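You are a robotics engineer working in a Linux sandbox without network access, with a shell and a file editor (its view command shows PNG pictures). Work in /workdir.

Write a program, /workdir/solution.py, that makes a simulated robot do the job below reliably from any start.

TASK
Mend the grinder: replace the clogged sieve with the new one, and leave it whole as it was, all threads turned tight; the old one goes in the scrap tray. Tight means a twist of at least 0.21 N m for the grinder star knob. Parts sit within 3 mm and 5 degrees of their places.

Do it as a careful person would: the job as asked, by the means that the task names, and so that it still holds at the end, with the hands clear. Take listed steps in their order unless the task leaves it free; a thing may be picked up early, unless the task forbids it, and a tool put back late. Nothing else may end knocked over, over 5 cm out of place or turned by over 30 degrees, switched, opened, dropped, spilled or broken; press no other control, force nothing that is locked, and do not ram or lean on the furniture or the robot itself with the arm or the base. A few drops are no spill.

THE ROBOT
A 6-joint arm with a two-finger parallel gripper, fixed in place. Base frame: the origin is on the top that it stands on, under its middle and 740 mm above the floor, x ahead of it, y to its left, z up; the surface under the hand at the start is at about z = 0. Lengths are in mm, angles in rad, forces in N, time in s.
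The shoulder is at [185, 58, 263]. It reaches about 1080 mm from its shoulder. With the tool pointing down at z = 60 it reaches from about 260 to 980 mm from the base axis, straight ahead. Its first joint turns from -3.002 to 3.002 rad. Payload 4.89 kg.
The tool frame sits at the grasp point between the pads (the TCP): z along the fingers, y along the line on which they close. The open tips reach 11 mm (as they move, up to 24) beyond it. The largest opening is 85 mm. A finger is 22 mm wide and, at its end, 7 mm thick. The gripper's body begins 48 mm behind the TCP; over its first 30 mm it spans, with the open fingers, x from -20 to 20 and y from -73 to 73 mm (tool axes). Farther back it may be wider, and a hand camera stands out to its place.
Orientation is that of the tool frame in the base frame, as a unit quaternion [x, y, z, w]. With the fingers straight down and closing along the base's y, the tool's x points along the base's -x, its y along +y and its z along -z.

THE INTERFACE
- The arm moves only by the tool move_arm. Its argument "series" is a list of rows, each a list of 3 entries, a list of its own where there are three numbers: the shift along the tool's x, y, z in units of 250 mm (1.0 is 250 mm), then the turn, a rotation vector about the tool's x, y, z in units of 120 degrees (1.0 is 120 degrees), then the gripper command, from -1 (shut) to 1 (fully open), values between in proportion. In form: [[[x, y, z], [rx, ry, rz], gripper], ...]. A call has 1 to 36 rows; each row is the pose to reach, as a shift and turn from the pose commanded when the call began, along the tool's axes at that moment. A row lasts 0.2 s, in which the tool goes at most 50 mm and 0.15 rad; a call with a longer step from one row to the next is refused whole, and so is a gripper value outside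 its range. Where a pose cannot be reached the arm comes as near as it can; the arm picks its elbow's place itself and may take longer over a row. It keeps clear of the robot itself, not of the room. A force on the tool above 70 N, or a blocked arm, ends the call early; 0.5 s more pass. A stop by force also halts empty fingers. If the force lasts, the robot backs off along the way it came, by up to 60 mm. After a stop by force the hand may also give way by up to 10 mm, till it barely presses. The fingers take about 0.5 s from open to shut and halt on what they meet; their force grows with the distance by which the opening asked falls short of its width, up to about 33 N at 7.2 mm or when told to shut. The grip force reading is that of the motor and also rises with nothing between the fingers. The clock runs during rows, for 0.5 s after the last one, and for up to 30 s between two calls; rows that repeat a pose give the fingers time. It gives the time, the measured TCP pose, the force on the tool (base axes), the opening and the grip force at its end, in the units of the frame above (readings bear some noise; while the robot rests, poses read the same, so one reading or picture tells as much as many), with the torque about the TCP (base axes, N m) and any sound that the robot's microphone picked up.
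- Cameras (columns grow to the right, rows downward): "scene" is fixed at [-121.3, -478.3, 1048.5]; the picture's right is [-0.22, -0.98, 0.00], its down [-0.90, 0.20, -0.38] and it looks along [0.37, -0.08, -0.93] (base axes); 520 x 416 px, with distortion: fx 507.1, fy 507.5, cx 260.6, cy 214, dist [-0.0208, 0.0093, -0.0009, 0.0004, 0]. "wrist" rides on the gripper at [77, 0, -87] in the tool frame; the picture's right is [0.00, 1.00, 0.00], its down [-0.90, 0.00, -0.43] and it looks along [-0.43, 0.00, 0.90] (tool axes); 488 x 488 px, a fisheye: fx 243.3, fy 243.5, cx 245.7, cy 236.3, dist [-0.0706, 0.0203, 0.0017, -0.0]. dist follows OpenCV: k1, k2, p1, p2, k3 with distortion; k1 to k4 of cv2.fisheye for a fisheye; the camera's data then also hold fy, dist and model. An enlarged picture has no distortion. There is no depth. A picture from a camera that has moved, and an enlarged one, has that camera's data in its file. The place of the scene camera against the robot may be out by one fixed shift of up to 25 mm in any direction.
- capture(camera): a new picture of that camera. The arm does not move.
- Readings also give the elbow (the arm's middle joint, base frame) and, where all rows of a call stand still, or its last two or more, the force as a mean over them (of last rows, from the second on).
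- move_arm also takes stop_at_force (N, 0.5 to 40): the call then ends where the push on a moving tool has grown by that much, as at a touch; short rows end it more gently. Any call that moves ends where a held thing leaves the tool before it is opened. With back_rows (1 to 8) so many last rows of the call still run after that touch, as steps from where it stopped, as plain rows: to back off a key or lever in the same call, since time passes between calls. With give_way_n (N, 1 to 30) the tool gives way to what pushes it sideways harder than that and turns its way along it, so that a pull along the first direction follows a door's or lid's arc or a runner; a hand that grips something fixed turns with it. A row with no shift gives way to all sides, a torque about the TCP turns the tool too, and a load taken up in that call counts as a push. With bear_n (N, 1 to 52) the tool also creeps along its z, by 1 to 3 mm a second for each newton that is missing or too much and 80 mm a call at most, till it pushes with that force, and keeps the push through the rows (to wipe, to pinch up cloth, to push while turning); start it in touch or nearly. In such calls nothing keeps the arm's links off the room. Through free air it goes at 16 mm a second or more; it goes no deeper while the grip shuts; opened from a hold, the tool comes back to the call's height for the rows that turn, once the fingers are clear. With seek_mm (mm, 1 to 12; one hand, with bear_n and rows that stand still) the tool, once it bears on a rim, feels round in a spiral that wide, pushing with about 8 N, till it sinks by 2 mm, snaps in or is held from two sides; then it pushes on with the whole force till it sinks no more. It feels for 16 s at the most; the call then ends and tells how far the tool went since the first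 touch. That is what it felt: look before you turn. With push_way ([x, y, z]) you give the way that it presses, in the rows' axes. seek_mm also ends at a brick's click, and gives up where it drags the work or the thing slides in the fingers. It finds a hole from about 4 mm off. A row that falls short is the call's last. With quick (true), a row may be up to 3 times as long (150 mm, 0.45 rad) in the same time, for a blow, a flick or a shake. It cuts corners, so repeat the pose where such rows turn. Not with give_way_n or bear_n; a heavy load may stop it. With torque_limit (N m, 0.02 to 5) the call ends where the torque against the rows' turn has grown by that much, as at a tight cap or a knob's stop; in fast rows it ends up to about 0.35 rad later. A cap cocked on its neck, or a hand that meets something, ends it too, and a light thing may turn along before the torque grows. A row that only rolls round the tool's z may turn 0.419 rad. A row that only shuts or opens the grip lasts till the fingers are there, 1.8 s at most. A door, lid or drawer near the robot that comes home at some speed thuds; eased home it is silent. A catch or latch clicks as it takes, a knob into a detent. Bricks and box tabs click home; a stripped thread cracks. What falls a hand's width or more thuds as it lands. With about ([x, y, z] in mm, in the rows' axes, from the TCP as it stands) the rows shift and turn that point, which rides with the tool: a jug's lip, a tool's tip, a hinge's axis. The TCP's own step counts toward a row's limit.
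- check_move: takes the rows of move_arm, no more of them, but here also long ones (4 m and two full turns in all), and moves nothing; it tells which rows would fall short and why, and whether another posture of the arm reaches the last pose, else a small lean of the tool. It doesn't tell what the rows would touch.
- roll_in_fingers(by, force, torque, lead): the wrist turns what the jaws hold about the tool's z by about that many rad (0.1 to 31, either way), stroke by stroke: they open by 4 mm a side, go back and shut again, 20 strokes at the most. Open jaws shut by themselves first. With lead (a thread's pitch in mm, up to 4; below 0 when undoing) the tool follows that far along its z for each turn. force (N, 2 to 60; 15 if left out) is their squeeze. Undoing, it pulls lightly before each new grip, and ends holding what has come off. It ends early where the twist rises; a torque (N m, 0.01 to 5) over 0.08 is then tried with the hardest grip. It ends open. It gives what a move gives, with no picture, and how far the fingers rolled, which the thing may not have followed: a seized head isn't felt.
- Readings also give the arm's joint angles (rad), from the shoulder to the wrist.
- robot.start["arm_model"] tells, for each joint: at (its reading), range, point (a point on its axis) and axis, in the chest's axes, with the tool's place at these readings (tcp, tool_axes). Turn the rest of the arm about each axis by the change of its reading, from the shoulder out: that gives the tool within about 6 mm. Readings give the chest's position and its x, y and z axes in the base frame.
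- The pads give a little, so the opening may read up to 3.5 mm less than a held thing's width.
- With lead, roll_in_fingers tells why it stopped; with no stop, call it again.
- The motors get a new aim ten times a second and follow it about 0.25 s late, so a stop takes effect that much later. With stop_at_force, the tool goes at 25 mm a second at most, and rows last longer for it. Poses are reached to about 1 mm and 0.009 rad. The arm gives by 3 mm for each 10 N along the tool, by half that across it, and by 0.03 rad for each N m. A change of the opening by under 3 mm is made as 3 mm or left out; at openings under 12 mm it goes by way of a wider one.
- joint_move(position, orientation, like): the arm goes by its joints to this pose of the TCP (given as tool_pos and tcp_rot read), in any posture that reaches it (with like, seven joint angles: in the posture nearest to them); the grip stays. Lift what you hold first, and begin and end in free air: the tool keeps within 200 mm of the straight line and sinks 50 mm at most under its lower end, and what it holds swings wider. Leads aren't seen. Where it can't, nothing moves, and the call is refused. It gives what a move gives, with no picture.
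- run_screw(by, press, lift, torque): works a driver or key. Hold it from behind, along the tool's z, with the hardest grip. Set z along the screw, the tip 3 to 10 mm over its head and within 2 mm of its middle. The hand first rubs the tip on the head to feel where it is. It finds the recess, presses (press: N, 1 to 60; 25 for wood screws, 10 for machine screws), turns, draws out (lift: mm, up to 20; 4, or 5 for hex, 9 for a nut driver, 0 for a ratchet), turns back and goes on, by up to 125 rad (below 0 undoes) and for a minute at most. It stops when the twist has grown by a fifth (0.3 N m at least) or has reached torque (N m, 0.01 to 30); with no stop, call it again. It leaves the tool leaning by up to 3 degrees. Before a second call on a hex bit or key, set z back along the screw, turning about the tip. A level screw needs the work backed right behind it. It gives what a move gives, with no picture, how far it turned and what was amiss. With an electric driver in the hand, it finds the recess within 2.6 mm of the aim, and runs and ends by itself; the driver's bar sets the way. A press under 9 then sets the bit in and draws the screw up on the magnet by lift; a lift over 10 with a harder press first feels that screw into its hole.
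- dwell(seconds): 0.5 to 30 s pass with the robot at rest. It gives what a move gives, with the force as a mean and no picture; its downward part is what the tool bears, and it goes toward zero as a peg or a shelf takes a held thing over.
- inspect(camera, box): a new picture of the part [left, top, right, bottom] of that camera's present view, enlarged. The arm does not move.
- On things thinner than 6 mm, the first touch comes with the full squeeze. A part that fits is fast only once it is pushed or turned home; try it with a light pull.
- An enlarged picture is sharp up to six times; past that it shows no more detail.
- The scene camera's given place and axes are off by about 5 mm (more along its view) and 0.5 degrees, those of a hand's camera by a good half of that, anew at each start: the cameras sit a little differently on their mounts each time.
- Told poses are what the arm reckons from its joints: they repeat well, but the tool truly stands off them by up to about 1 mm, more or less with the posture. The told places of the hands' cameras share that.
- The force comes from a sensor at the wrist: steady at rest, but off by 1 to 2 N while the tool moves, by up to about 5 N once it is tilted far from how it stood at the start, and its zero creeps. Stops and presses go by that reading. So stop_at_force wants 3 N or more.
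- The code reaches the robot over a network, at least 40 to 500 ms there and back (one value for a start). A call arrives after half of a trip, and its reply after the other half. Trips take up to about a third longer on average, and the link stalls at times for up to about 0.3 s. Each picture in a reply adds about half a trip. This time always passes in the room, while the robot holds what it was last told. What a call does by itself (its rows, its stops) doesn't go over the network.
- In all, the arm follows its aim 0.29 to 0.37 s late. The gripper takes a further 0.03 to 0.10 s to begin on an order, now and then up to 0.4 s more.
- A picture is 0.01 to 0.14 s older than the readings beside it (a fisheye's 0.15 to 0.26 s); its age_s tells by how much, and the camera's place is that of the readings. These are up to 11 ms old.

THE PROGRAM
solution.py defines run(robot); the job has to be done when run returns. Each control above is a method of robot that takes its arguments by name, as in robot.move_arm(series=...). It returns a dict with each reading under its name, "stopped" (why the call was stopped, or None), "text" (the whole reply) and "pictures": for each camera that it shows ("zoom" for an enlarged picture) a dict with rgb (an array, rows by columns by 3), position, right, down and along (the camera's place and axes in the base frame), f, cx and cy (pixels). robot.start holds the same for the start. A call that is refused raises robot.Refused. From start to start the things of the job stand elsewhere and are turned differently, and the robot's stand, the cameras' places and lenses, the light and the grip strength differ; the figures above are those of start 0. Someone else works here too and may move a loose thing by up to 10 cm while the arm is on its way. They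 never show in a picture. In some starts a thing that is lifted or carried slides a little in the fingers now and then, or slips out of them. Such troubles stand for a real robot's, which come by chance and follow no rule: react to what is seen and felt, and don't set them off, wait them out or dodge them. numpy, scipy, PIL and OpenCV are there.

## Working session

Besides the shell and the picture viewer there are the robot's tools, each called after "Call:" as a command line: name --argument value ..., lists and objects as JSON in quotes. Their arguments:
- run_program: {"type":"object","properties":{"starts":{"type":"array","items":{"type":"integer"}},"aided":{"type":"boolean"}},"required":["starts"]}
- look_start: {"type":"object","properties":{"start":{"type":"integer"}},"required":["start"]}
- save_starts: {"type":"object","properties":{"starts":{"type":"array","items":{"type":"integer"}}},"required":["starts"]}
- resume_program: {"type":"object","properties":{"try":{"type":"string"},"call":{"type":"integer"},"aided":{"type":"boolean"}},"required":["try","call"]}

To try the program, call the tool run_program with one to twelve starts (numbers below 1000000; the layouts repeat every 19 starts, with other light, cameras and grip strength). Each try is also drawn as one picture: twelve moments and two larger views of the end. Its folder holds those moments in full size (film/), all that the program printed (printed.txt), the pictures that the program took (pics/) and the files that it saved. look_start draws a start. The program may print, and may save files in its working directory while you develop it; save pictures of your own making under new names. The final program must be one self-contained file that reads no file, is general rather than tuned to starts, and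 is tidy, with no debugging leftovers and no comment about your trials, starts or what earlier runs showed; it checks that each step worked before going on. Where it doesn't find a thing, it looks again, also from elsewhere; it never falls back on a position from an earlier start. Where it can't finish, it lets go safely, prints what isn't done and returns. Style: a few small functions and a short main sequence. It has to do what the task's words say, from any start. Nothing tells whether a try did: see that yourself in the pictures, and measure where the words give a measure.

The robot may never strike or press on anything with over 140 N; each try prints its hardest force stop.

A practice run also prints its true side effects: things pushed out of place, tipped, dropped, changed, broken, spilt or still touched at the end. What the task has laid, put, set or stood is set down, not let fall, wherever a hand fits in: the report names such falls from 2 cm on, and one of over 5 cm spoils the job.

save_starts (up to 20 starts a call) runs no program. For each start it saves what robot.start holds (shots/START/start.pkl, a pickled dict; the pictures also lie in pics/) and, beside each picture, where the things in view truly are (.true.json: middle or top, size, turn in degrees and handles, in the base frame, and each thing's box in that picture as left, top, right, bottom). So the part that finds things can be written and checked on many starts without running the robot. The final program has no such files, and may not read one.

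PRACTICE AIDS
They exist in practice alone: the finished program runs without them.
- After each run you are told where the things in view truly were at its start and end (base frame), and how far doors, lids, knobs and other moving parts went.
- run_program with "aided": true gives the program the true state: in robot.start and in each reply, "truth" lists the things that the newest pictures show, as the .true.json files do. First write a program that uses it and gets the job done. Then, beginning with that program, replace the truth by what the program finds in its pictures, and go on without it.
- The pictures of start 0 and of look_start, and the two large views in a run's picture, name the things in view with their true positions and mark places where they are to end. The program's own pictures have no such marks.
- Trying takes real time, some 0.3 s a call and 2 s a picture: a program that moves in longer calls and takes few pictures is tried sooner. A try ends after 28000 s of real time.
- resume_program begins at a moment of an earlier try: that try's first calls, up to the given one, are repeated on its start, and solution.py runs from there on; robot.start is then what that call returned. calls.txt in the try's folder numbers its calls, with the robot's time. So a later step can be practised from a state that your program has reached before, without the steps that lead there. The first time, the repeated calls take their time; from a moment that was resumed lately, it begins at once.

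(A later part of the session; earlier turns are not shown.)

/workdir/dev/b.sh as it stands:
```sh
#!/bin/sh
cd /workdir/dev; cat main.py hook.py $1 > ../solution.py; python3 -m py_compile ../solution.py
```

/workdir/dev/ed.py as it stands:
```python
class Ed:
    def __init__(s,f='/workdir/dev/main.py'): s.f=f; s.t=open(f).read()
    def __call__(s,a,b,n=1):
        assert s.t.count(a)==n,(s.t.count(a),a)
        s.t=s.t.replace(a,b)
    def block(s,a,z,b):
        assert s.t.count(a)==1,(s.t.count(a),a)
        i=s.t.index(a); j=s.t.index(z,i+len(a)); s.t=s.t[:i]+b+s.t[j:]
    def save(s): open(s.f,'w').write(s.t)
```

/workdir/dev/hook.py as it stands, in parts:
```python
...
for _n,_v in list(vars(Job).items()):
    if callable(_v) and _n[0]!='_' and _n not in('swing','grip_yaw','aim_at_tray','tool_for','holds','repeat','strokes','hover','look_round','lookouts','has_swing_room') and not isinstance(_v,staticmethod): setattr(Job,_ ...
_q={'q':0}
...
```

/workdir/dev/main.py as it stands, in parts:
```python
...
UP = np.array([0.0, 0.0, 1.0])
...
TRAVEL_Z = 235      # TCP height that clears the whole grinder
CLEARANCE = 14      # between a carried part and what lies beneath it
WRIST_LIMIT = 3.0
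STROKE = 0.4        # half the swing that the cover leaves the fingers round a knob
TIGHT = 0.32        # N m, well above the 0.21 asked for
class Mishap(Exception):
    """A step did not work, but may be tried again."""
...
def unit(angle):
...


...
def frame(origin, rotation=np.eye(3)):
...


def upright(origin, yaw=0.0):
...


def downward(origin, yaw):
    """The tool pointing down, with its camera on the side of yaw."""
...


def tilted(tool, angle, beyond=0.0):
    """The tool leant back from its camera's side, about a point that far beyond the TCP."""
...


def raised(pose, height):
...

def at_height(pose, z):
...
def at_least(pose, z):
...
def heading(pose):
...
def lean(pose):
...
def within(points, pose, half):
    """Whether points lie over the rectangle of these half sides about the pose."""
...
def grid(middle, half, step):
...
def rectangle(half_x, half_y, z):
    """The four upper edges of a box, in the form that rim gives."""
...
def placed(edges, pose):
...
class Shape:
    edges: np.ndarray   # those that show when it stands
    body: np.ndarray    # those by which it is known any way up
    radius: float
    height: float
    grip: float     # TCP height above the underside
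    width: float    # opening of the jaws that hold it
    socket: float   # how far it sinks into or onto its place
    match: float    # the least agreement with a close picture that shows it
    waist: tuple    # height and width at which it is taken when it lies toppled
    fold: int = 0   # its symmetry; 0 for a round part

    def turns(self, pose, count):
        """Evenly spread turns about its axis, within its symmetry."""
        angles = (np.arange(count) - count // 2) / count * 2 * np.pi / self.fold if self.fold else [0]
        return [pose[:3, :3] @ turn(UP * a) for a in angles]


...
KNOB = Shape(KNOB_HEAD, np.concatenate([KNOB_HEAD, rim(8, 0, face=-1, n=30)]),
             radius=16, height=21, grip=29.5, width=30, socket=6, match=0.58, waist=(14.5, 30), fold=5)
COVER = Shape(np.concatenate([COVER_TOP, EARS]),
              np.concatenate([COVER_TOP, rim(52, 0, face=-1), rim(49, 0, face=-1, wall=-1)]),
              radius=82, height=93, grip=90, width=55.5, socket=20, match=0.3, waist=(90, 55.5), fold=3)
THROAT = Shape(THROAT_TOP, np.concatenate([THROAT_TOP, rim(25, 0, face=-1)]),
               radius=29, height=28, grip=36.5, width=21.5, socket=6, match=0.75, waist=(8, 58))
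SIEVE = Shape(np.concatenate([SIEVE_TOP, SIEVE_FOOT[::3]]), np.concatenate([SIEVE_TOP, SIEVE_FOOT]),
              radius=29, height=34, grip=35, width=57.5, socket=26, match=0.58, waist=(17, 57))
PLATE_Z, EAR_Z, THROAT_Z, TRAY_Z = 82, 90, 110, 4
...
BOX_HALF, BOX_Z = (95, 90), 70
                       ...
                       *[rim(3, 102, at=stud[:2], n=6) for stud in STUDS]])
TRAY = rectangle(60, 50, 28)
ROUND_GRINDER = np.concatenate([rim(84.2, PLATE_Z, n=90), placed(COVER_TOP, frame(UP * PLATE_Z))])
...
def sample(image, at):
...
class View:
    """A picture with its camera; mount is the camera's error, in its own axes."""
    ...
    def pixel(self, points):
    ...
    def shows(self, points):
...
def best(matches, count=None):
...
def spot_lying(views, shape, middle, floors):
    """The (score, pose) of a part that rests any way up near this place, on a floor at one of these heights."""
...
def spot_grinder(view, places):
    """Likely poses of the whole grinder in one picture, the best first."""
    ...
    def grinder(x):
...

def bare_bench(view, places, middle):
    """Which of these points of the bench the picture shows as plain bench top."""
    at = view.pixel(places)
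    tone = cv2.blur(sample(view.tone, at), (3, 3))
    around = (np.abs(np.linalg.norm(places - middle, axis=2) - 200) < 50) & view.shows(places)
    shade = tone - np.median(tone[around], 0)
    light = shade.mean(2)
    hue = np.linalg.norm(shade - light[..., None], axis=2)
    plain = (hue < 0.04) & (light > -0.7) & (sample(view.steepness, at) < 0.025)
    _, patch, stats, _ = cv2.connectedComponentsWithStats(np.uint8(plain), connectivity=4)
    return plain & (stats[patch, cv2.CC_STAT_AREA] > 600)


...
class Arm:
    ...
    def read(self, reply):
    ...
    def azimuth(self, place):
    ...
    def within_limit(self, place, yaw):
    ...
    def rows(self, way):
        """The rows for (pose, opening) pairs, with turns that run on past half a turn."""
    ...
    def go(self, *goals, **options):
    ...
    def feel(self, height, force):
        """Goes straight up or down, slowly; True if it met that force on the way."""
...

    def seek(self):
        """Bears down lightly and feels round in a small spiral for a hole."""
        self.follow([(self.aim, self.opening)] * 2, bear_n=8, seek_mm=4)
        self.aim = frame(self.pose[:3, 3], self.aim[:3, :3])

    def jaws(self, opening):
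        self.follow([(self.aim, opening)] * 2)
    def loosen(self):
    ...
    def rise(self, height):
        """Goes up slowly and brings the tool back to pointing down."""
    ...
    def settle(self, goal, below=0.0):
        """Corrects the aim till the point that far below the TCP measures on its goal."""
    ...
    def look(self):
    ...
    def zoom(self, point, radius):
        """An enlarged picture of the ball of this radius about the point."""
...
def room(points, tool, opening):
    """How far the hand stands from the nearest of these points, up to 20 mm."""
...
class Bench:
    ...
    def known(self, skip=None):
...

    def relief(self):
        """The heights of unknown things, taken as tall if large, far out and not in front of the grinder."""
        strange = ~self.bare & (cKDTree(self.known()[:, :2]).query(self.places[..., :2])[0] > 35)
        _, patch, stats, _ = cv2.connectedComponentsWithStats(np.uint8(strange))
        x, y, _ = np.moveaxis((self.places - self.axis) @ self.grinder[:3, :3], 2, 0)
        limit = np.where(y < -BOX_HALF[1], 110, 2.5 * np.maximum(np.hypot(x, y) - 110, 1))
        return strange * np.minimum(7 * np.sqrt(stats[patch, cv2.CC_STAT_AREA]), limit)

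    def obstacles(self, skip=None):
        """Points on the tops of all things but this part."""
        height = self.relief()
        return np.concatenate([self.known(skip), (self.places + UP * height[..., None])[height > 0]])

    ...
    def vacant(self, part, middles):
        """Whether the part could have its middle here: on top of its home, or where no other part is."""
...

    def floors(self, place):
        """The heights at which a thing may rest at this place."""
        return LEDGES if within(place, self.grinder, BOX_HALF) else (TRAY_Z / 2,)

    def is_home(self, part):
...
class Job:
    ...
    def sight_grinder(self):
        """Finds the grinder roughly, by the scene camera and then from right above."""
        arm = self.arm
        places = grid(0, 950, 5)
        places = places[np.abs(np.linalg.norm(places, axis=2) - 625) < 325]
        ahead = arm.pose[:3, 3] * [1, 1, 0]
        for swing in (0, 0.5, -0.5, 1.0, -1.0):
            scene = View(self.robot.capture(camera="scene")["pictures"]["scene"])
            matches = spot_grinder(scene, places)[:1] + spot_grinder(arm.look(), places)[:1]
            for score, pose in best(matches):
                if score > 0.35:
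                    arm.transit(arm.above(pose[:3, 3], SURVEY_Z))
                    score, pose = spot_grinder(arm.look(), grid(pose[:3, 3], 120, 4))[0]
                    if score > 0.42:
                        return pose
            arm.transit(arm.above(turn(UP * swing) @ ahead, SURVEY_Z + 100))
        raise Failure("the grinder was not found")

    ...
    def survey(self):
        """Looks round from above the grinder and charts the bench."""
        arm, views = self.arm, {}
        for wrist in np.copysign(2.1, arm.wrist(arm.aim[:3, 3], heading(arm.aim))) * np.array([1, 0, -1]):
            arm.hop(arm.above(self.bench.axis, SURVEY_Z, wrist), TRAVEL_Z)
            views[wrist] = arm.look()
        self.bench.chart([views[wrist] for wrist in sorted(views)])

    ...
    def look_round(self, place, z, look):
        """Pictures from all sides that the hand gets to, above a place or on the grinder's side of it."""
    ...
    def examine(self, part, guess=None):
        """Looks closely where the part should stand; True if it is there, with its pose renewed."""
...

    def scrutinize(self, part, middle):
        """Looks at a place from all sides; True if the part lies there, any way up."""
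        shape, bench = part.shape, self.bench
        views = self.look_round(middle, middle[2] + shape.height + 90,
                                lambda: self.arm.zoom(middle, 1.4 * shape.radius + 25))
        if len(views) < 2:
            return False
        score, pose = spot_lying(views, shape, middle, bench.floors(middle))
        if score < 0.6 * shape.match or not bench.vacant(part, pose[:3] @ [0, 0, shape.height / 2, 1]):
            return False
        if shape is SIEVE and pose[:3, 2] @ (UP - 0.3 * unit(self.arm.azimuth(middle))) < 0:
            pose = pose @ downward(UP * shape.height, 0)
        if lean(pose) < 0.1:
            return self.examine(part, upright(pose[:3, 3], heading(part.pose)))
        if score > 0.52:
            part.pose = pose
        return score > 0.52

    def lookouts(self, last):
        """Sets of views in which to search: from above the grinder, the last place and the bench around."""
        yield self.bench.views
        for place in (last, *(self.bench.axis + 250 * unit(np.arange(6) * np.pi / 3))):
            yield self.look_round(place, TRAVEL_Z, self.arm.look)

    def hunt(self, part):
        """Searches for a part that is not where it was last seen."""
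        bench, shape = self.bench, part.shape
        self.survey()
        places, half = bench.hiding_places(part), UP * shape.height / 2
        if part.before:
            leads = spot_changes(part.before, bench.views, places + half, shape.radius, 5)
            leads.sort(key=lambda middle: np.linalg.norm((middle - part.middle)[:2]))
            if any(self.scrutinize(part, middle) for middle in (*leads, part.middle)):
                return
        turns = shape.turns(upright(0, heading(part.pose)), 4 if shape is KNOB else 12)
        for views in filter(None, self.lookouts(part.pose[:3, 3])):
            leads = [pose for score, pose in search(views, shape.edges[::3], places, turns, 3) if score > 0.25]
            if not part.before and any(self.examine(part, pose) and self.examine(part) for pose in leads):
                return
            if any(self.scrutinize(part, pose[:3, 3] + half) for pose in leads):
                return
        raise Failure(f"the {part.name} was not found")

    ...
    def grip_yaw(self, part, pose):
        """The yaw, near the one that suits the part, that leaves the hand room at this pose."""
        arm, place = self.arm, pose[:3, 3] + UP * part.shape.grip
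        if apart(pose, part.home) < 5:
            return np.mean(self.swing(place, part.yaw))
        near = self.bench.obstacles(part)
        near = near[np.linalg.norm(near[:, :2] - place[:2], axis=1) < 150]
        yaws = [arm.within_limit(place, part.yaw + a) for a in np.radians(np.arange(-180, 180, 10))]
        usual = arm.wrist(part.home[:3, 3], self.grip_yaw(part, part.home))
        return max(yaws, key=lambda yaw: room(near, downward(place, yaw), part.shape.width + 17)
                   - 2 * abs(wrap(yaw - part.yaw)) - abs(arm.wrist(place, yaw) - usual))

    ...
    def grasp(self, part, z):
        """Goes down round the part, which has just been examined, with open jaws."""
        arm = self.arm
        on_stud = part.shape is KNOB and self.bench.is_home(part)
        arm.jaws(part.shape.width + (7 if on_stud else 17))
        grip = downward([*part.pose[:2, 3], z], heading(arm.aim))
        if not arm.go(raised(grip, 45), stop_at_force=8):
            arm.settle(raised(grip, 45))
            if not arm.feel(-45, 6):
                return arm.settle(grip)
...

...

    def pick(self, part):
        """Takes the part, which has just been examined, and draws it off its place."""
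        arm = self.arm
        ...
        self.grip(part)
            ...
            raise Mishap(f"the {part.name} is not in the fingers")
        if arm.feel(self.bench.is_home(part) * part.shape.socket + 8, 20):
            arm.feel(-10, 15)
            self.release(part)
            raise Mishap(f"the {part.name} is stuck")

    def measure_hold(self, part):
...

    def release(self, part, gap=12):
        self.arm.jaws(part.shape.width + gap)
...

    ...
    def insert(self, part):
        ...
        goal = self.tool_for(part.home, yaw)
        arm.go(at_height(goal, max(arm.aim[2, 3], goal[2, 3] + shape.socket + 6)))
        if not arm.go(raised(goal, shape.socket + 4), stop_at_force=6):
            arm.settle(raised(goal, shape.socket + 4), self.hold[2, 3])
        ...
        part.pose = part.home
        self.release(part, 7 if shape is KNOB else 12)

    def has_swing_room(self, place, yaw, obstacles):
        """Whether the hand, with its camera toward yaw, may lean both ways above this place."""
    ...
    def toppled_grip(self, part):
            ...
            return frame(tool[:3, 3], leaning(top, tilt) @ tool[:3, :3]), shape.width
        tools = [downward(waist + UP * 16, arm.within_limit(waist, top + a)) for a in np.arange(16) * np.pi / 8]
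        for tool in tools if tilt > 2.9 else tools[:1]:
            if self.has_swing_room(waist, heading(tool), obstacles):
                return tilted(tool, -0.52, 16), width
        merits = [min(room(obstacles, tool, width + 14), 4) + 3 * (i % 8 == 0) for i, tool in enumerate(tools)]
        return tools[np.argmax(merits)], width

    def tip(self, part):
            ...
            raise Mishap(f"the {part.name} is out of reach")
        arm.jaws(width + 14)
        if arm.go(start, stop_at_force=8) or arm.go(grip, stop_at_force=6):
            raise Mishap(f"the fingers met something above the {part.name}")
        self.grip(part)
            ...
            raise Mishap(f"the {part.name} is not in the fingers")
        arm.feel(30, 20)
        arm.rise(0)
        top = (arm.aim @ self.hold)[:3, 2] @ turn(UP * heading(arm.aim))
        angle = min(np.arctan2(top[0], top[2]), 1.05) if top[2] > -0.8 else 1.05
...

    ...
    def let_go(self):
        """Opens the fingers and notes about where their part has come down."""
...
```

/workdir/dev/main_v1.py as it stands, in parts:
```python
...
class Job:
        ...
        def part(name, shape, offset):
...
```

```bash
cd /workdir/dev && cat > e1.py <<'E'
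from ed import Ed
e=Ed()
e.block("def bare_bench(","    _, patch, stats",'''def bare_bench(view, places, middle):
    """Which of these points of the bench the picture shows plain and of the hue that lies round the middle."""
    at = view.pixel(places)
    tone = cv2.blur(sample(view.tone, at), (3, 3))
    light = tone.mean(2)
    hue = tone - light[..., None]
    around = (np.abs(np.linalg.norm(places - middle, axis=2) - 200) < 50) & view.shows(places)
    plain = (sample(view.steepness, at) < 0.025) & (light > np.median(light[around]) - 0.7)
    plain &= np.linalg.norm(hue - np.median(hue[around & plain], 0), axis=2) < 0.027
''')
e("TRAY = rectangle(60, 50, 28)","TRAY = np.concatenate([rectangle(60, 50, 28), rectangle(25, 15, TRAY_Z)])")
e.block("    def relief(self):","    def obstacles",'''    def relief(self):
        """The heights of unknown things: tall if large and far out, but for the drop off the bench's front."""
        strange = ~self.bare & (cKDTree(self.known()[:, :2]).query(self.places[..., :2])[0] > 35)
        _, patch, stats, _ = cv2.connectedComponentsWithStats(np.uint8(strange))
        size = 7 * np.sqrt(stats[patch, cv2.CC_STAT_AREA])
        x, y, _ = np.moveaxis((self.places - self.axis) @ self.grinder[:3, :3], 2, 0)
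        front, behind = np.where(size > 380, 20, 110), 2.5 * np.maximum(np.hypot(x, y) - 110, 1)
        return strange * np.minimum(size, np.where(y < -BOX_HALF[1], front, behind))

''')
e('''    def floors(self, place):''','''    def admits(self, part, pose):
        """Whether the part could lie so, sunk neither into the grinder nor into another part."""
        points = placed(part.shape.body, pose)[:, 0]
        on_plate = np.linalg.norm((points - self.axis)[:, :2], axis=1) < 78
        ground = np.where(on_plate, PLATE_Z, BOX_Z * within(points, self.grinder, np.subtract(BOX_HALF, 6)))
        return (points[:, 2] > ground - 7).all() and self.vacant(part, pose[:3] @ [0, 0, part.shape.height / 2, 1])

    def floors(self, place):''')
e.block("    def seek(self):","        self.aim = frame(self.pose[:3, 3], self.aim[:3, :3])\n\n    def jaws",'''    def seek(self):
        """Bears down lightly and feels round in a small spiral for a hole."""
        self.read(self.robot.move_arm(series=self.rows([(self.aim, self.opening)] * 2), bear_n=8, seek_mm=4))
''')
e.block("        places = grid(0, 950, 5)","                if score > 0.35:",'''        places = grid(0, 950, 5)
        places = places[np.abs(np.linalg.norm(places, axis=2) - 625) < 325]
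        ahead = arm.pose[:3, 3] * [1, 1, 0]
        for swing in (0, 0.5, -0.5, 1.0, -1.0):
            scene = View(self.robot.capture(camera="scene")["pictures"]["scene"])
            near = places[np.linalg.norm(places - arm.pose[:3, 3], axis=1) < 650]
            for view, region in ((scene, places), (arm.look(), near)):
                score, pose = spot_grinder(view, region)[0]
''')
e('''        arm, views = self.arm, {}
        for wrist''','''        arm, views = self.arm, {}
        arm.go(at_least(arm.aim, TRAVEL_Z))
        arm.jaws(85)
        for wrist''')
e("    match: float    # the least agreement with a close picture that shows it\n","    match: float    # the least agreement with a close picture that shows it standing\n    likeness: float     # the same for pictures from all sides that show it toppled\n")
e("match=0.58, waist=(14.5, 30)","match=0.58, likeness=0.6, waist=(14.5, 30)")
e("match=0.3, waist","match=0.3, likeness=0.52, waist")
e("match=0.75, waist","match=0.75, likeness=0.52, waist")
e("match=0.58, waist=(17, 57)","match=0.58, likeness=0.62, waist=(17, 57)")
e.block("    def scrutinize(self","    def lookouts",'''    def scrutinize(self, part, middle):
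        """Looks at a place from all sides; gives the (score, pose) of the part there, any way up."""
        shape = part.shape
        views = self.look_round(middle, middle[2] + shape.height + 90,
                                lambda: self.arm.zoom(middle, 1.4 * shape.radius + 25))
        if len(views) < 2:
            return 0, None
        score, pose = spot_lying(views, shape, middle, self.bench.floors(middle))
        if score < 0.6 * shape.match or not self.bench.admits(part, pose):
            return 0, None
        if shape is SIEVE and pose[:3, 2] @ (UP - 0.3 * unit(self.arm.azimuth(middle))) < 0:
            pose = pose @ downward(UP * shape.height, 0)
        if lean(pose) < 0.1:
            return float(self.examine(part, upright(pose[:3, 3], heading(part.pose)))), part.pose
        return score - 0.15 * (len(views) < 3), pose

    def identify(self, part, middles):
        """Scrutinizes these places till one clearly holds the part; True if the best will do."""
        score, pose = part.shape.likeness, None
        for middle in middles:
            if score < part.shape.likeness + 0.12:
                score, pose = best([(score, pose), self.scrutinize(part, middle)])[0]
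        if pose is not None:
            part.pose = pose
        return pose is not None

''')
e("            if any(self.scrutinize(part, middle) for middle in (*leads, part.middle)):","            if self.identify(part, [*leads, part.middle]):")
e("            if any(self.scrutinize(part, pose[:3, 3] + half) for pose in leads):","            if self.identify(part, [pose[:3, 3] + half for pose in leads]):")
e("np.radians(np.arange(-180, 180, 10))]","np.radians(np.arange(-180, 180, 5))]")
e("part.shape.width + 17)","part.shape.width + GAP)",2)
e("(7 if on_stud else 17))","(7 if on_stud else GAP))")
e("WRIST_LIMIT = 3.0\n","GAP = 12            # by which the open jaws are wider than a part\nWRIST_LIMIT = 3.0\n")
e("def release(self, part, gap=12):","def release(self, part, gap=GAP):")
e("7 if shape is KNOB else 12)","7 if shape is KNOB else GAP)")
e('''        arm.go(at_height(goal, max(arm.aim[2, 3], goal[2, 3] + shape.socket + 6)))
''','''        over = at_least(raised(goal, shape.socket + 6), arm.aim[2, 3])
        arm.go(over)
        arm.settle(over, self.hold[2, 3])
''')
e('''        if not arm.go(raised(goal, shape.socket + 4), stop_at_force=6):''','''        if not arm.feel(goal[2, 3] + shape.socket + 4 - over[2, 3], 6):''')
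# tip
e('''        tools = [downward(waist + UP * 16, arm.within_limit(waist, top + a)) for a in np.arange(16) * np.pi / 8]
        for tool in tools if tilt > 2.9 else tools[:1]:
            if self.has_swing_room(waist, heading(tool), obstacles):
                return tilted(tool, -0.52, 16), width
        merits = [min(room(obstacles, tool, width + 14), 4) + 3 * (i % 8 == 0) for i, tool in enumerate(tools)]
        return tools[np.argmax(merits)], width
''','''        floor = placed(shape.body, part.pose)[:, 0, 2].min()
        tools = [downward(waist + UP * 16, arm.within_limit(waist, top + a)) for a in np.arange(48) * np.pi / 24]
        for tool in tools[::3] if tilt > 2.9 else tools[:1]:
            if self.has_swing_room(waist, heading(tool), obstacles):
                return at_least(tilted(tool, -0.52, 16), floor + 27), width
        tool = max(tools, key=lambda tool: min(room(obstacles, tool, width + GAP), 4)
                   + 4 * np.cos(heading(tool) - top) ** 8)
        return at_least(tool, floor + 25), width
''')
e('''        arm.jaws(width + 14)
        if arm.go(start, stop_at_force=8) or arm.go(grip, stop_at_force=6):
            raise''','''        arm.jaws(width + GAP)
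        if not arm.go(start, stop_at_force=8):
            arm.settle(start, 16)
            arm.go(arm.aim @ frame([0, 0, 60]), stop_at_force=6)
        if np.linalg.norm((arm.pose - grip)[:3, 3]) > 5:
            raise''')
e('''        arm.feel(30, 20)
        arm.rise(0)
''','''        self.lift(part, 30)
        arm.rise(0)
''')
e('''        if arm.feel(self.bench.is_home(part) * part.shape.socket + 8, 20):
            arm.feel(-10, 15)
            self.release(part)
            raise Mishap(f"the {part.name} is stuck")
''','''        self.lift(part, self.bench.is_home(part) * part.shape.socket + 8)
''')
e('''    def pick(self, part):''','''    def lift(self, part, height):
        if self.arm.feel(height, 20):
            self.arm.feel(-10, 15)
            self.let_go()
            raise Mishap(f"the {part.name} is stuck")

    def pick(self, part):''')
e.save()
E
python3 e1.py && sed -i "s/'has_swing_room')/'has_swing_room','identify','lift')/" hook.py && ./b.sh inj.py && grep -n "def sight_grinder" -A22 main.py
```

```text
710:    def sight_grinder(self):
711-        """Finds the grinder roughly, by the scene camera and then from right above."""
712-        arm = self.arm
713-        places = grid(0, 950, 5)
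714-        places = places[np.abs(np.linalg.norm(places, axis=2) - 625) < 325]
715-        ahead = arm.pose[:3, 3] * [1, 1, 0]
716-        for swing in (0, 0.5, -0.5, 1.0, -1.0):
717-            scene = View(self.robot.capture(camera="scene")["pictures"]["scene"])
718-            near = places[np.linalg.norm(places - arm.pose[:3, 3], axis=1) < 650]
719-            for view, region in ((scene, places), (arm.look(), near)):
720-                score, pose = spot_grinder(view, region)[0]
721-                if score > 0.35:
722-                    arm.transit(arm.above(pose[:3, 3], SURVEY_Z))
723-                    score, pose = spot_grinder(arm.look(), grid(pose[:3, 3], 120, 4))[0]
724-                    if score > 0.42:
725-                        return pose
726-            arm.transit(arm.above(turn(UP * swing) @ ahead, SURVEY_Z + 100))
727-        raise Failure("the grinder was not found")
728-
729-    def measure(self, _):
730-        """Looks at the grinder from the side of each knob, which also calibrates the hand camera."""
731-        arm, rough, views = self.arm, self.sight_grinder(), []
732-        axis, angles = rough[:3, 3], STUD_ANGLES + heading(rough)
```

```bash
cd /workdir/dev && python3 - <<'E'
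from ed import Ed
e=Ed()
e('''            self.arm.feel(-10, 15)
            self.let_go()
''','''            self.arm.feel(-10, 15)
            self.arm.loosen()
            self.held = part.before = None
''')
e.save()
E
./b.sh inj.py; cat > f.sh <<'E'
#!/bin/sh
grep -v "check \|hover refused\|= search\|= refine\|settle\|STATE\|dwel\|! \(set_down\|take_off\|fit\|insert\|scrap\|fasten\|stand_up\|pick\)" | cut -c1-${1:-190}
E
chmod +x f.sh
```

```text
(no output)
```

Call:
run_program --starts '[0,2,3,4,5,7,8,9,11,14,16,17]' --aided true

```text
start 0: the program ran to its end; ended at 2717 s after 1230 calls; force stops 0; side effects: none; picture: runs/026_start0/film.png
truly, at the start (base frame, mm): new sieve middle [400.0, -652.0, 17.0], turned 114.0 degrees; feed throat middle [253.0, -610.0, 124.0], turned -90.0 degrees; grinder cover middle [268.0, -610.0, 128.0], turned -90.0 degrees; grinder star knob middle [323.0, -610.0, 101.0], turned -90.0 degrees; grinder star knob middle [218.0, -549.0, 101.0], turned -90.0 degrees; grinder star knob middle [218.0, -671.0, 101.0], turned -90.0 degrees; scrap tray top [248.0, -870.0, 4.0], turned -90.0 degrees; leaflet middle [474.0, -296.0, 133.0], turned -97.0 degrees
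truly, at the end (base frame, mm): new sieve middle [253.0, -610.0, 99.0], turned -109.0 degrees; feed throat middle [253.0, -611.0, 124.0], turned 78.0 degrees; grinder cover middle [12.0, -602.0, 46.0], turned -109.0 degrees; grinder star knob middle [384.0, -729.0, 11.0], turned -17.0 degrees; grinder star knob middle [204.0, -470.0, 11.0], turned -9.0 degrees; grinder star knob middle [202.0, -750.0, 11.0], turned 21.0 degrees; clogged sieve middle [247.0, -857.0, 21.0], turned -90.0 degrees; scrap tray top [248.0, -867.0, 4.0], turned -90.0 degrees; scrap tray middle [248.0, -867.0, 14.0], turned -90.0 degrees
DROP feed throat at [-124, 28, 85] -> [([-146, 13, 17], 137)]
DROP clogged sieve at [261, -5, 18] -> [([246, -7, 21], 0)]
DROP new sieve at [34, 119, 96] -> [([35, 128, 17], 0)]
DROP feed throat at [145, -148, 14] -> [([168, -172, 14], 0)]
DROP cover at [0, -108, 135] -> [([-8, -242, 46], 180)]
2682 #1228 hunt the cover was not found
Stopped because the cover was not found. Not done: fit the cover; fasten the star knob 1; fasten the star knob 2; fasten the star knob 3
end 2716.4 calls 1230 real 2263

start 2: the program ran to its end; ended at 3679 s after 1754 calls; force stops 0; side effects: none; picture: runs/026_start2/film.png
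truly, at the start (base frame, mm): new sieve middle [481.0, 88.0, 17.0], turned -158.0 degrees; feed throat middle [610.0, 153.0, 124.0], turned 0.0 degrees; grinder cover middle [610.0, 168.0, 128.0], turned 0.0 degrees; grinder star knob middle [610.0, 223.0, 101.0], turned 0.0 degrees; grinder star knob middle [549.0, 118.0, 101.0], turned 0.0 degrees; grinder star knob middle [671.0, 118.0, 101.0], turned 0.0 degrees; scrap tray top [870.0, 148.0, 4.0], turned 0.0 degrees; leaflet middle [353.0, 369.0, 133.0], turned -1.0 degrees
truly, at the end (base frame, mm): feed throat middle [610.0, 153.0, 124.0], turned 102.0 degrees; grinder cover middle [610.0, 168.0, 128.0], turned 0.0 degrees; grinder star knob middle [689.0, 292.0, 11.0], turned 43.0 degrees; grinder star knob middle [636.0, -33.0, 15.0], turned 97.0 degrees; grinder star knob middle [748.0, 104.0, 11.0], turned 172.0 degrees; clogged sieve middle [903.0, 146.0, 21.0], turned -65.0 degrees; scrap tray top [904.0, 147.0, 4.0], turned 0.0 degrees; leaflet middle [353.0, 369.0, 133.0], turned -1.0 degrees; scrap tray middle [904.0, 147.0, 14.0], turned 0.0 degrees
DROP feed throat at [-45, 2, 129] -> [([0, 1, 124], 0)]
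DROP clogged sieve at [107, -1, 95] -> [([175, 0, 29], 90)]
DROP new sieve at [-130, -65, 84] -> [([-129, -65, 17], 0)]
DROP feed throat at [-75, 4, 130] -> [([-266, -31, 14], 0)]
DROP star knob 1 at [-60, -125, 84] -> [([-24, -125, 11], 180)]
3664 #1752 hunt the star knob 1 was not found
Stopped because the star knob 1 was not found. Not done: fasten the star knob 1; fasten the star knob 2; fasten the star knob 3
end 3679.3 calls 1754 real 2452

start 3: the program ran to its end; ended at 4589 s after 2301 calls; force stops 0; side effects: none; picture: runs/026_start3/film.png
truly, at the start (base frame, mm): new sieve middle [256.0, -263.0, 17.0], turned 65.0 degrees; feed throat middle [203.0, -510.0, 124.0], turned -90.0 degrees; grinder cover middle [218.0, -510.0, 128.0], turned -90.0 degrees; grinder star knob middle [273.0, -510.0, 101.0], turned -90.0 degrees; grinder star knob middle [168.0, -449.0, 101.0], turned -90.0 degrees; grinder star knob middle [168.0, -571.0, 101.0], turned -90.0 degrees; scrap tray top [198.0, -770.0, 4.0], turned -90.0 degrees; leaflet middle [464.0, -193.0, 133.0], turned -81.0 degrees
truly, at the end (base frame, mm): feed throat middle [203.0, -510.0, 124.0], turned -92.0 degrees; grinder cover middle [218.0, -510.0, 128.0], turned -90.0 degrees; grinder star knob middle [319.0, -505.0, 15.0], turned 164.0 degrees; grinder star knob middle [168.0, -449.0, 100.0], turned -68.0 degrees; grinder star knob middle [150.0, -650.0, 11.0], turned -5.0 degrees; clogged sieve middle [197.0, -776.0, 21.0], turned 117.0 degrees; scrap tray top [198.0, -775.0, 4.0], turned -91.0 degrees; scrap tray middle [198.0, -775.0, 14.0], turned -91.0 degrees; leaflet middle [464.0, -193.0, 133.0], turned -81.0 degrees
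DROP feed throat at [1, -90, 96] -> [([1, -70, 96], 0)]
DROP clogged sieve at [76, -1, 116] -> [([135, -3, 21], 171)]
DROP clogged sieve at [242, 36, 43] -> [([222, 82, 17], 180)]
DROP new sieve at [-139, 29, 84] -> [([-140, 36, 17], 0)]
1784 #881 carry stopped in row 18: the held thing left the tool; the command
DROP feed throat at [0, -56, 130] -> [([0, -71, 96], 0)]
DROP star knob 1 at [-61, -34, 139] -> [([-234, 62, 11], 180)]
2359 #1238 carry stopped in row 15: the held thing left the tool; the command
3010 #1598 stand_up the star knob 1 does not stand up
DROP star knob 2 at [0, 140, 18] -> [([-4, 116, 15], 90)]
4574 #2299 hunt the star knob 2 was not found
Stopped because the star knob 2 was not found. Not done: fasten the star knob 2; fasten the star knob 3
end 4589.1 calls 2301 real 2674

start 4: the program ran to its end; ended at 2763 s after 1346 calls; force stops 0; side effects: none; picture: runs/026_start4/film.png
truly, at the start (base frame, mm): new sieve middle [221.0, -400.0, 17.0], turned 174.0 degrees; grinder cover middle [268.0, -610.0, 128.0], turned -90.0 degrees; grinder star knob middle [323.0, -610.0, 101.0], turned -90.0 degrees; grinder star knob middle [218.0, -549.0, 101.0], turned -90.0 degrees; grinder star knob middle [218.0, -671.0, 101.0], turned -90.0 degrees; scrap tray top [248.0, -870.0, 4.0], turned -90.0 degrees; leaflet middle [535.0, -351.0, 133.0], turned -91.0 degrees
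truly, at the end (base frame, mm): new sieve middle [296.0, 599.0, 29.0], turned -92.0 degrees; feed throat middle [413.0, -785.0, 14.0], turned 5.0 degrees; grinder cover middle [68.0, -610.0, 46.0], turned -90.0 degrees; grinder star knob middle [394.0, -650.0, 11.0], turned 0.0 degrees; grinder star knob middle [183.0, -470.0, 11.0], turned -8.0 degrees; grinder star knob middle [202.0, -750.0, 11.0], turned 61.0 degrees; clogged sieve middle [246.0, -870.0, 21.0], turned -29.0 degrees; scrap tray top [248.0, -871.0, 4.0], turned -90.0 degrees; leaflet middle [535.0, -351.0, 133.0], turned -91.0 degrees; scrap tray middle [248.0, -871.0, 14.0], turned -90.0 degrees
DROP feed throat at [-73, 23, 96] -> [([-321, 98, 17], 137)]
DROP clogged sieve at [77, -2, 116] -> [([65, -3, 99], 0)]
DROP new sieve at [-31, -5, 122] -> [([-1034, 37, 29], 90)]
2753 #1344 hunt the new sieve was not found
Stopped because the new sieve was not found. Not done: fit the new sieve; fit the feed throat; fit the cover; fasten the star knob 1; fasten the star knob 2; fasten the star knob 3
end 2763.0 calls 1346 real 2196

start 5: the program ran to its end; ended at 3533 s after 2397 calls; force stops 0; side effects: none; picture: runs/026_start5/film.png
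truly, at the start (base frame, mm): new sieve middle [292.0, -298.0, 17.0], turned -119.0 degrees; feed throat middle [253.0, -610.0, 124.0], turned -90.0 degrees; grinder cover middle [268.0, -610.0, 128.0], turned -90.0 degrees; grinder star knob middle [323.0, -610.0, 101.0], turned -90.0 degrees; grinder star knob middle [218.0, -549.0, 101.0], turned -90.0 degrees; grinder star knob middle [218.0, -671.0, 101.0], turned -90.0 degrees; scrap tray top [248.0, -870.0, 4.0], turned -90.0 degrees; leaflet middle [513.0, -439.0, 133.0], turned -90.0 degrees
truly, at the end (base frame, mm): feed throat middle [254.0, -611.0, 124.0], turned -90.0 degrees; grinder cover middle [268.0, -610.0, 128.0], turned -90.0 degrees; grinder star knob middle [578.0, -838.0, 11.0], turned -178.0 degrees; grinder star knob middle [218.0, -549.0, 100.0], turned -120.0 degrees; grinder star knob middle [205.0, -751.0, 11.0], turned -34.0 degrees; clogged sieve middle [247.0, -870.0, 21.0], turned -90.0 degrees; scrap tray top [248.0, -870.0, 4.0], turned -90.0 degrees; leaflet middle [513.0, -439.0, 133.0], turned -90.0 degrees; scrap tray middle [248.0, -870.0, 14.0], turned -90.0 degrees
DROP star knob 1 at [-127, -48, 84] -> [([-155, -32, 15], 90)]
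DROP star knob 2 at [71, 98, 191] -> [([228, 324, 11], 180)]
2184 #1197 tip the star knob 2 is out of reach
2490 #1532 tip the star knob 2 is out of reach
2783 #1865 tip the star knob 2 is out of reach
3086 #2198 tip the star knob 2 is out of reach
3530 #2395 scrutinize a pose is out of reach
Stopped because a pose is out of reach. Not done: fasten the star knob 2; fasten the star knob 3
end 3533.2 calls 2397 real 2347

start 7: the program ran to its end; ended at 4128 s after 1889 calls; force stops 0; side effects: none; picture: runs/026_start7/film.png
truly, at the start (base frame, mm): new sieve middle [385.0, -624.0, 17.0], turned 53.0 degrees; feed throat middle [203.0, -560.0, 124.0], turned -90.0 degrees; grinder cover middle [218.0, -560.0, 128.0], turned -90.0 degrees; grinder star knob middle [273.0, -560.0, 101.0], turned -90.0 degrees; grinder star knob middle [168.0, -499.0, 101.0], turned -90.0 degrees; grinder star knob middle [168.0, -621.0, 101.0], turned -90.0 degrees; scrap tray top [198.0, -820.0, 4.0], turned -90.0 degrees
truly, at the end (base frame, mm): feed throat middle [203.0, -560.0, 124.0], turned -94.0 degrees; grinder cover middle [218.0, -559.0, 128.0], turned -90.0 degrees; grinder star knob middle [273.0, -560.0, 100.0], turned -129.0 degrees; grinder star knob middle [168.0, -499.0, 100.0], turned 88.0 degrees; grinder star knob middle [168.0, -621.0, 100.0], turned 85.0 degrees; clogged sieve middle [209.0, -860.0, 21.0], turned 34.0 degrees; scrap tray top [197.0, -831.0, 4.0], turned -92.0 degrees; scrap tray middle [197.0, -831.0, 14.0], turned -92.0 degrees
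DROP feed throat at [-33, -120, 96] -> [([-19, -75, 96], 0)]
DROP clogged sieve at [107, -3, 96] -> [([130, -2, 20], 174)]
DROP clogged sieve at [252, -6, 18] -> [([265, 10, 33], 90)]
DROP new sieve at [43, 122, 97] -> [([48, 134, 17], 0)]
DROP feed throat at [-10, -38, 130] -> [([-19, -67, 96], 0)]
DROP star knob 1 at [-114, -45, 84] -> [([-58, -136, 13], 46)]
DROP star knob 2 at [40, 90, 98] -> [([182, 83, 15], 90)]
DROP star knob 3 at [115, -45, 84] -> [([107, -111, 15], 90)]
The grinder is mended.
end 4127.9 calls 1889 real 2355

start 8: the program ran to its end; ended at 713 s after 301 calls; force stops 0; side effects: none; picture: runs/026_start8/film.png
truly, at the start (base frame, mm): new sieve middle [279.0, -405.0, 17.0], turned 109.0 degrees; feed throat middle [253.0, -610.0, 124.0], turned -90.0 degrees; grinder cover middle [268.0, -610.0, 128.0], turned -90.0 degrees; grinder star knob middle [323.0, -610.0, 101.0], turned -90.0 degrees; grinder star knob middle [218.0, -549.0, 101.0], turned -90.0 degrees; grinder star knob middle [218.0, -671.0, 101.0], turned -90.0 degrees; scrap tray top [248.0, -870.0, 4.0], turned -90.0 degrees; leaflet middle [542.0, -397.0, 133.0], turned -89.0 degrees
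truly, at the end (base frame, mm): new sieve middle [279.0, -405.0, 17.0], turned 109.0 degrees; grinder cover middle [268.0, -610.0, 128.0], turned -90.0 degrees; grinder star knob middle [323.0, -610.0, 101.0], turned -90.0 degrees; grinder star knob middle [132.0, -381.0, 11.0], turned -76.0 degrees; grinder star knob middle [218.0, -671.0, 101.0], turned -90.0 degrees; scrap tray top [248.0, -870.0, 4.0], turned -90.0 degrees; leaflet middle [542.0, -397.0, 133.0], turned -89.0 degrees
DROP star knob 1 at [-114, -45, 84] -> [([-203, -65, 13], 51)]
698 #291 tip a pose is out of reach
701 #293 recover a pose is out of reach
704 #295 recover a pose is out of reach
707 #297 recover a pose is out of reach
710 #299 recover a pose is out of reach
Stopped because a pose is out of reach. Not done: take off the star knob 1; take off the star knob 2; take off the star knob 3; take off the cover; take off the feed throat; scrap the clogged sieve; fit the new sieve; fit the feed throat; fit the cover; fasten the star knob 1; fasten the star knob 2; fasten the star knob 3
end 713.2 calls 301 real 314

start 9: the program ran to its end; ended at 3723 s after 1490 calls; force stops 0; side effects: gm cover on the floor; picture: runs/026_start9/film.png
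truly, at the start (base frame, mm): new sieve middle [441.0, -191.0, 17.0], turned 76.0 degrees; grinder cover middle [621.0, -242.0, 128.0], turned -45.0 degrees; grinder star knob middle [660.0, -203.0, 101.0], turned -45.0 degrees; grinder star knob middle [543.0, -234.0, 101.0], turned -45.0 degrees; grinder star knob middle [628.0, -320.0, 101.0], turned -45.0 degrees; scrap tray top [791.0, -440.0, 4.0], turned -45.0 degrees; leaflet middle [476.0, 104.0, 133.0], turned -45.0 degrees
truly, at the end (base frame, mm): new sieve middle [610.0, -252.0, 99.0], turned 81.0 degrees; feed throat middle [610.0, -252.0, 124.0], turned -59.0 degrees; grinder star knob middle [331.0, -283.0, 11.0], turned 174.0 degrees; grinder star knob middle [670.0, -392.0, 11.0], turned 87.0 degrees; clogged sieve middle [791.0, -442.0, 21.0], turned -123.0 degrees; scrap tray top [791.0, -440.0, 4.0], turned -45.0 degrees; leaflet middle [476.0, 104.0, 133.0], turned -45.0 degrees
DROP star knob 1 at [-62, -78, 96] -> [([-205, -235, 11], 180)]
DROP star knob 2 at [42, 123, 18] -> [([35, 111, 11], 0)]
DROP star knob 3 at [75, -38, 140] -> [([60, -36, 107], 0)]
DROP feed throat at [-30, 127, 38] -> [([-31, 127, 14], 0)]
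DROP clogged sieve at [76, -2, 117] -> [([43, -1, 103], 9)]
DROP new sieve at [-149, -70, 15] -> [([-164, -76, 17], 0)]
DROP feed throat at [-28, 118, 96] -> [([-32, 127, 14], 0)]
DROP cover at [-3, -95, 153] -> [([252, -466, -681], 116)]
3712 #1488 hunt the cover was not found
Stopped because the cover was not found. Not done: fit the cover; fasten the star knob 1; fasten the star knob 2; fasten the star knob 3
end 3723.0 calls 1490 real 2403

start 11: the program ran to its end; ended at 5750 s after 2517 calls; force stops 0; side effects: gm clogged was dropped, not set down; picture: runs/026_start11/film.png
truly, at the start (base frame, mm): new sieve middle [394.0, -642.0, 17.0], turned 118.0 degrees; grinder cover middle [218.0, -560.0, 128.0], turned -90.0 degrees; grinder star knob middle [273.0, -560.0, 101.0], turned -90.0 degrees; grinder star knob middle [168.0, -499.0, 101.0], turned -90.0 degrees; grinder star knob middle [168.0, -621.0, 101.0], turned -90.0 degrees; scrap tray top [198.0, -820.0, 4.0], turned -90.0 degrees; leaflet middle [430.0, -226.0, 133.0], turned -78.0 degrees
truly, at the end (base frame, mm): feed throat middle [202.0, -560.0, 124.0], turned -82.0 degrees; grinder cover middle [218.0, -560.0, 128.0], turned -90.0 degrees; grinder star knob middle [273.0, -560.0, 100.0], turned 77.0 degrees; grinder star knob middle [168.0, -499.0, 100.0], turned -2.0 degrees; grinder star knob middle [16.0, -738.0, 15.0], turned 86.0 degrees; clogged sieve middle [197.0, -852.0, 21.0], turned -54.0 degrees; scrap tray top [200.0, -832.0, 4.0], turned -92.0 degrees; scrap tray middle [200.0, -832.0, 14.0], turned -92.0 degrees
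DROP star knob 1 at [-127, -48, 44] -> [([-114, -45, 11], 0)]
DROP star knob 2 at [0, 99, 105] -> [([-77, 145, 13], 48)]
DROP star knob 3 at [139, -50, 44] -> [([129, -48, 11], 0)]
DROP feed throat at [0, 128, 96] -> [([2, 259, 14], 0)]
DROP clogged sieve at [77, -2, 96] -> [([293, -4, 21], 0)]
DROP new sieve at [56, 132, 73] -> [([57, 123, 17], 0)]
DROP feed throat at [1, 137, 84] -> [([-3, 137, 14], 0)]
DROP star knob 1 at [-89, -41, 103] -> [([-144, -59, 15], 90)]
DROP star knob 2 at [62, 114, 84] -> [([31, 157, 15], 90)]
DROP star knob 3 at [61, -35, 141] -> [([197, -11, 11], 180)]
5733 #2515 hunt the star knob 3 was not found
Stopped because the star knob 3 was not found. Not done: fasten the star knob 3
end 5750.0 calls 2517 real 2991

start 14: the program ran to its end; ended at 2797 s after 1059 calls; force stops 0; side effects: none; picture: runs/026_start14/film.png
truly, at the start (base frame, mm): new sieve middle [506.0, -494.0, 17.0], turned 96.0 degrees; feed throat middle [540.0, -252.0, 124.0], turned -45.0 degrees; grinder cover middle [550.0, -242.0, 128.0], turned -45.0 degrees; grinder star knob middle [589.0, -203.0, 101.0], turned -45.0 degrees; grinder star knob middle [472.0, -234.0, 101.0], turned -45.0 degrees; grinder star knob middle [558.0, -320.0, 101.0], turned -45.0 degrees; scrap tray top [720.0, -440.0, 4.0], turned -45.0 degrees; leaflet middle [512.0, 117.0, 133.0], turned -39.0 degrees
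truly, at the end (base frame, mm): feed throat middle [540.0, -254.0, 124.0], turned -90.0 degrees; grinder cover middle [550.0, -242.0, 128.0], turned -45.0 degrees; grinder star knob middle [558.0, -320.0, 100.0], turned 110.0 degrees; clogged sieve middle [709.0, -430.0, 33.0], turned -134.0 degrees; scrap tray top [720.0, -440.0, 4.0], turned -45.0 degrees; scrap tray middle [720.0, -440.0, 14.0], turned -45.0 degrees
DROP feed throat at [-71, 25, 96] -> [([-249, 96, 14], 0)]
DROP clogged sieve at [245, -4, 31] -> [([259, -3, 33], 90)]
DROP new sieve at [47, -61, 122] -> [([117, -133, 17], 180)]
1700 #666 grasp the fingers met something above the new sieve
The grinder is mended.
end 2796.8 calls 1059 real 1350

start 16: the program ran to its end; ended at 1991 s after 944 calls; force stops 0; side effects: none; picture: runs/026_start16/film.png
truly, at the start (base frame, mm): new sieve middle [398.0, -606.0, 17.0], turned 155.0 degrees; feed throat middle [203.0, -560.0, 124.0], turned -90.0 degrees; grinder cover middle [218.0, -560.0, 128.0], turned -90.0 degrees; grinder star knob middle [273.0, -560.0, 101.0], turned -90.0 degrees; grinder star knob middle [168.0, -499.0, 101.0], turned -90.0 degrees; grinder star knob middle [168.0, -621.0, 101.0], turned -90.0 degrees; scrap tray top [198.0, -820.0, 4.0], turned -90.0 degrees; leaflet middle [365.0, -243.0, 133.0], turned -75.0 degrees; scrap tray middle [198.0, -820.0, 14.0], turned -90.0 degrees
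truly, at the end (base frame, mm): new sieve middle [203.0, -560.0, 99.0], turned 180.0 degrees; feed throat middle [203.0, -560.0, 124.0], turned -90.0 degrees; grinder cover middle [-47.0, -598.0, 46.0], turned -90.0 degrees; grinder star knob middle [343.0, -658.0, 11.0], turned 26.0 degrees; grinder star knob middle [153.0, -420.0, 11.0], turned -152.0 degrees; grinder star knob middle [153.0, -698.0, 11.0], turned 72.0 degrees; clogged sieve middle [197.0, -821.0, 21.0], turned -91.0 degrees; scrap tray top [198.0, -820.0, 4.0], turned -90.0 degrees; scrap tray middle [198.0, -820.0, 14.0], turned -90.0 degrees
1124 #562 pick the cover is not in the fingers
1957 #942 hunt the cover was not found
Stopped because the cover was not found. Not done: fit the cover; fasten the star knob 1; fasten the star knob 2; fasten the star knob 3
end 1991.2 calls 944 real 1962

start 17: the program ran to its end; ended at 3484 s after 1363 calls; force stops 0; side effects: gm cover on the floor; picture: runs/026_start17/film.png
truly, at the start (base frame, mm): new sieve middle [839.0, -120.0, 17.0], turned 130.0 degrees; feed throat middle [590.0, -253.0, 124.0], turned -180.0 degrees; grinder cover middle [590.0, -268.0, 128.0], turned -180.0 degrees; grinder star knob middle [590.0, -323.0, 101.0], turned -180.0 degrees; grinder star knob middle [651.0, -218.0, 101.0], turned -180.0 degrees; grinder star knob middle [529.0, -218.0, 101.0], turned -180.0 degrees; scrap tray top [330.0, -248.0, 4.0], turned -180.0 degrees
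truly, at the end (base frame, mm): new sieve middle [590.0, -254.0, 99.0], turned 72.0 degrees; feed throat middle [590.0, -254.0, 124.0], turned -174.0 degrees; grinder cover middle [560.0, 653.0, -699.0], turned 112.0 degrees; grinder star knob middle [589.0, -423.0, 11.0], turned -169.0 degrees; grinder star knob middle [720.0, -221.0, 11.0], turned -175.0 degrees; grinder star knob middle [466.0, -206.0, 11.0], turned 64.0 degrees; clogged sieve middle [277.0, -246.0, 21.0], turned 85.0 degrees; scrap tray top [277.0, -247.0, 4.0], turned 178.0 degrees; leaflet middle [962.0, -419.0, 133.0], turned -162.0 degrees
DROP star knob 1 at [-146, -31, 44] -> [([-130, -31, 11], 0)]
DROP star knob 2 at [0, 84, 140] -> [([0, 71, 106], 0)]
DROP star knob 3 at [140, -50, 44] -> [([124, -46, 11], 0)]
DROP feed throat at [100, -150, 14] -> [([92, -137, 14], 0)]
DROP clogged sieve at [92, -2, 96] -> [([78, -1, 99], 0)]
DROP clogged sieve at [267, -3, 42] -> [([224, -2, 17], 180)]
DROP new sieve at [-166, -90, 24] -> [([-200, -108, 17], 0)]
DROP feed throat at [84, -116, 85] -> [([93, -127, 14], 0)]
DROP cover at [0, -17, 152] -> [([31, -905, -699], 116)]
3453 #1361 hunt the cover was not found
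Stopped because the cover was not found. Not done: fit the cover; fasten the star knob 1; fasten the star knob 2; fasten the star knob 3
end 3484.3 calls 1363 real 2359
```

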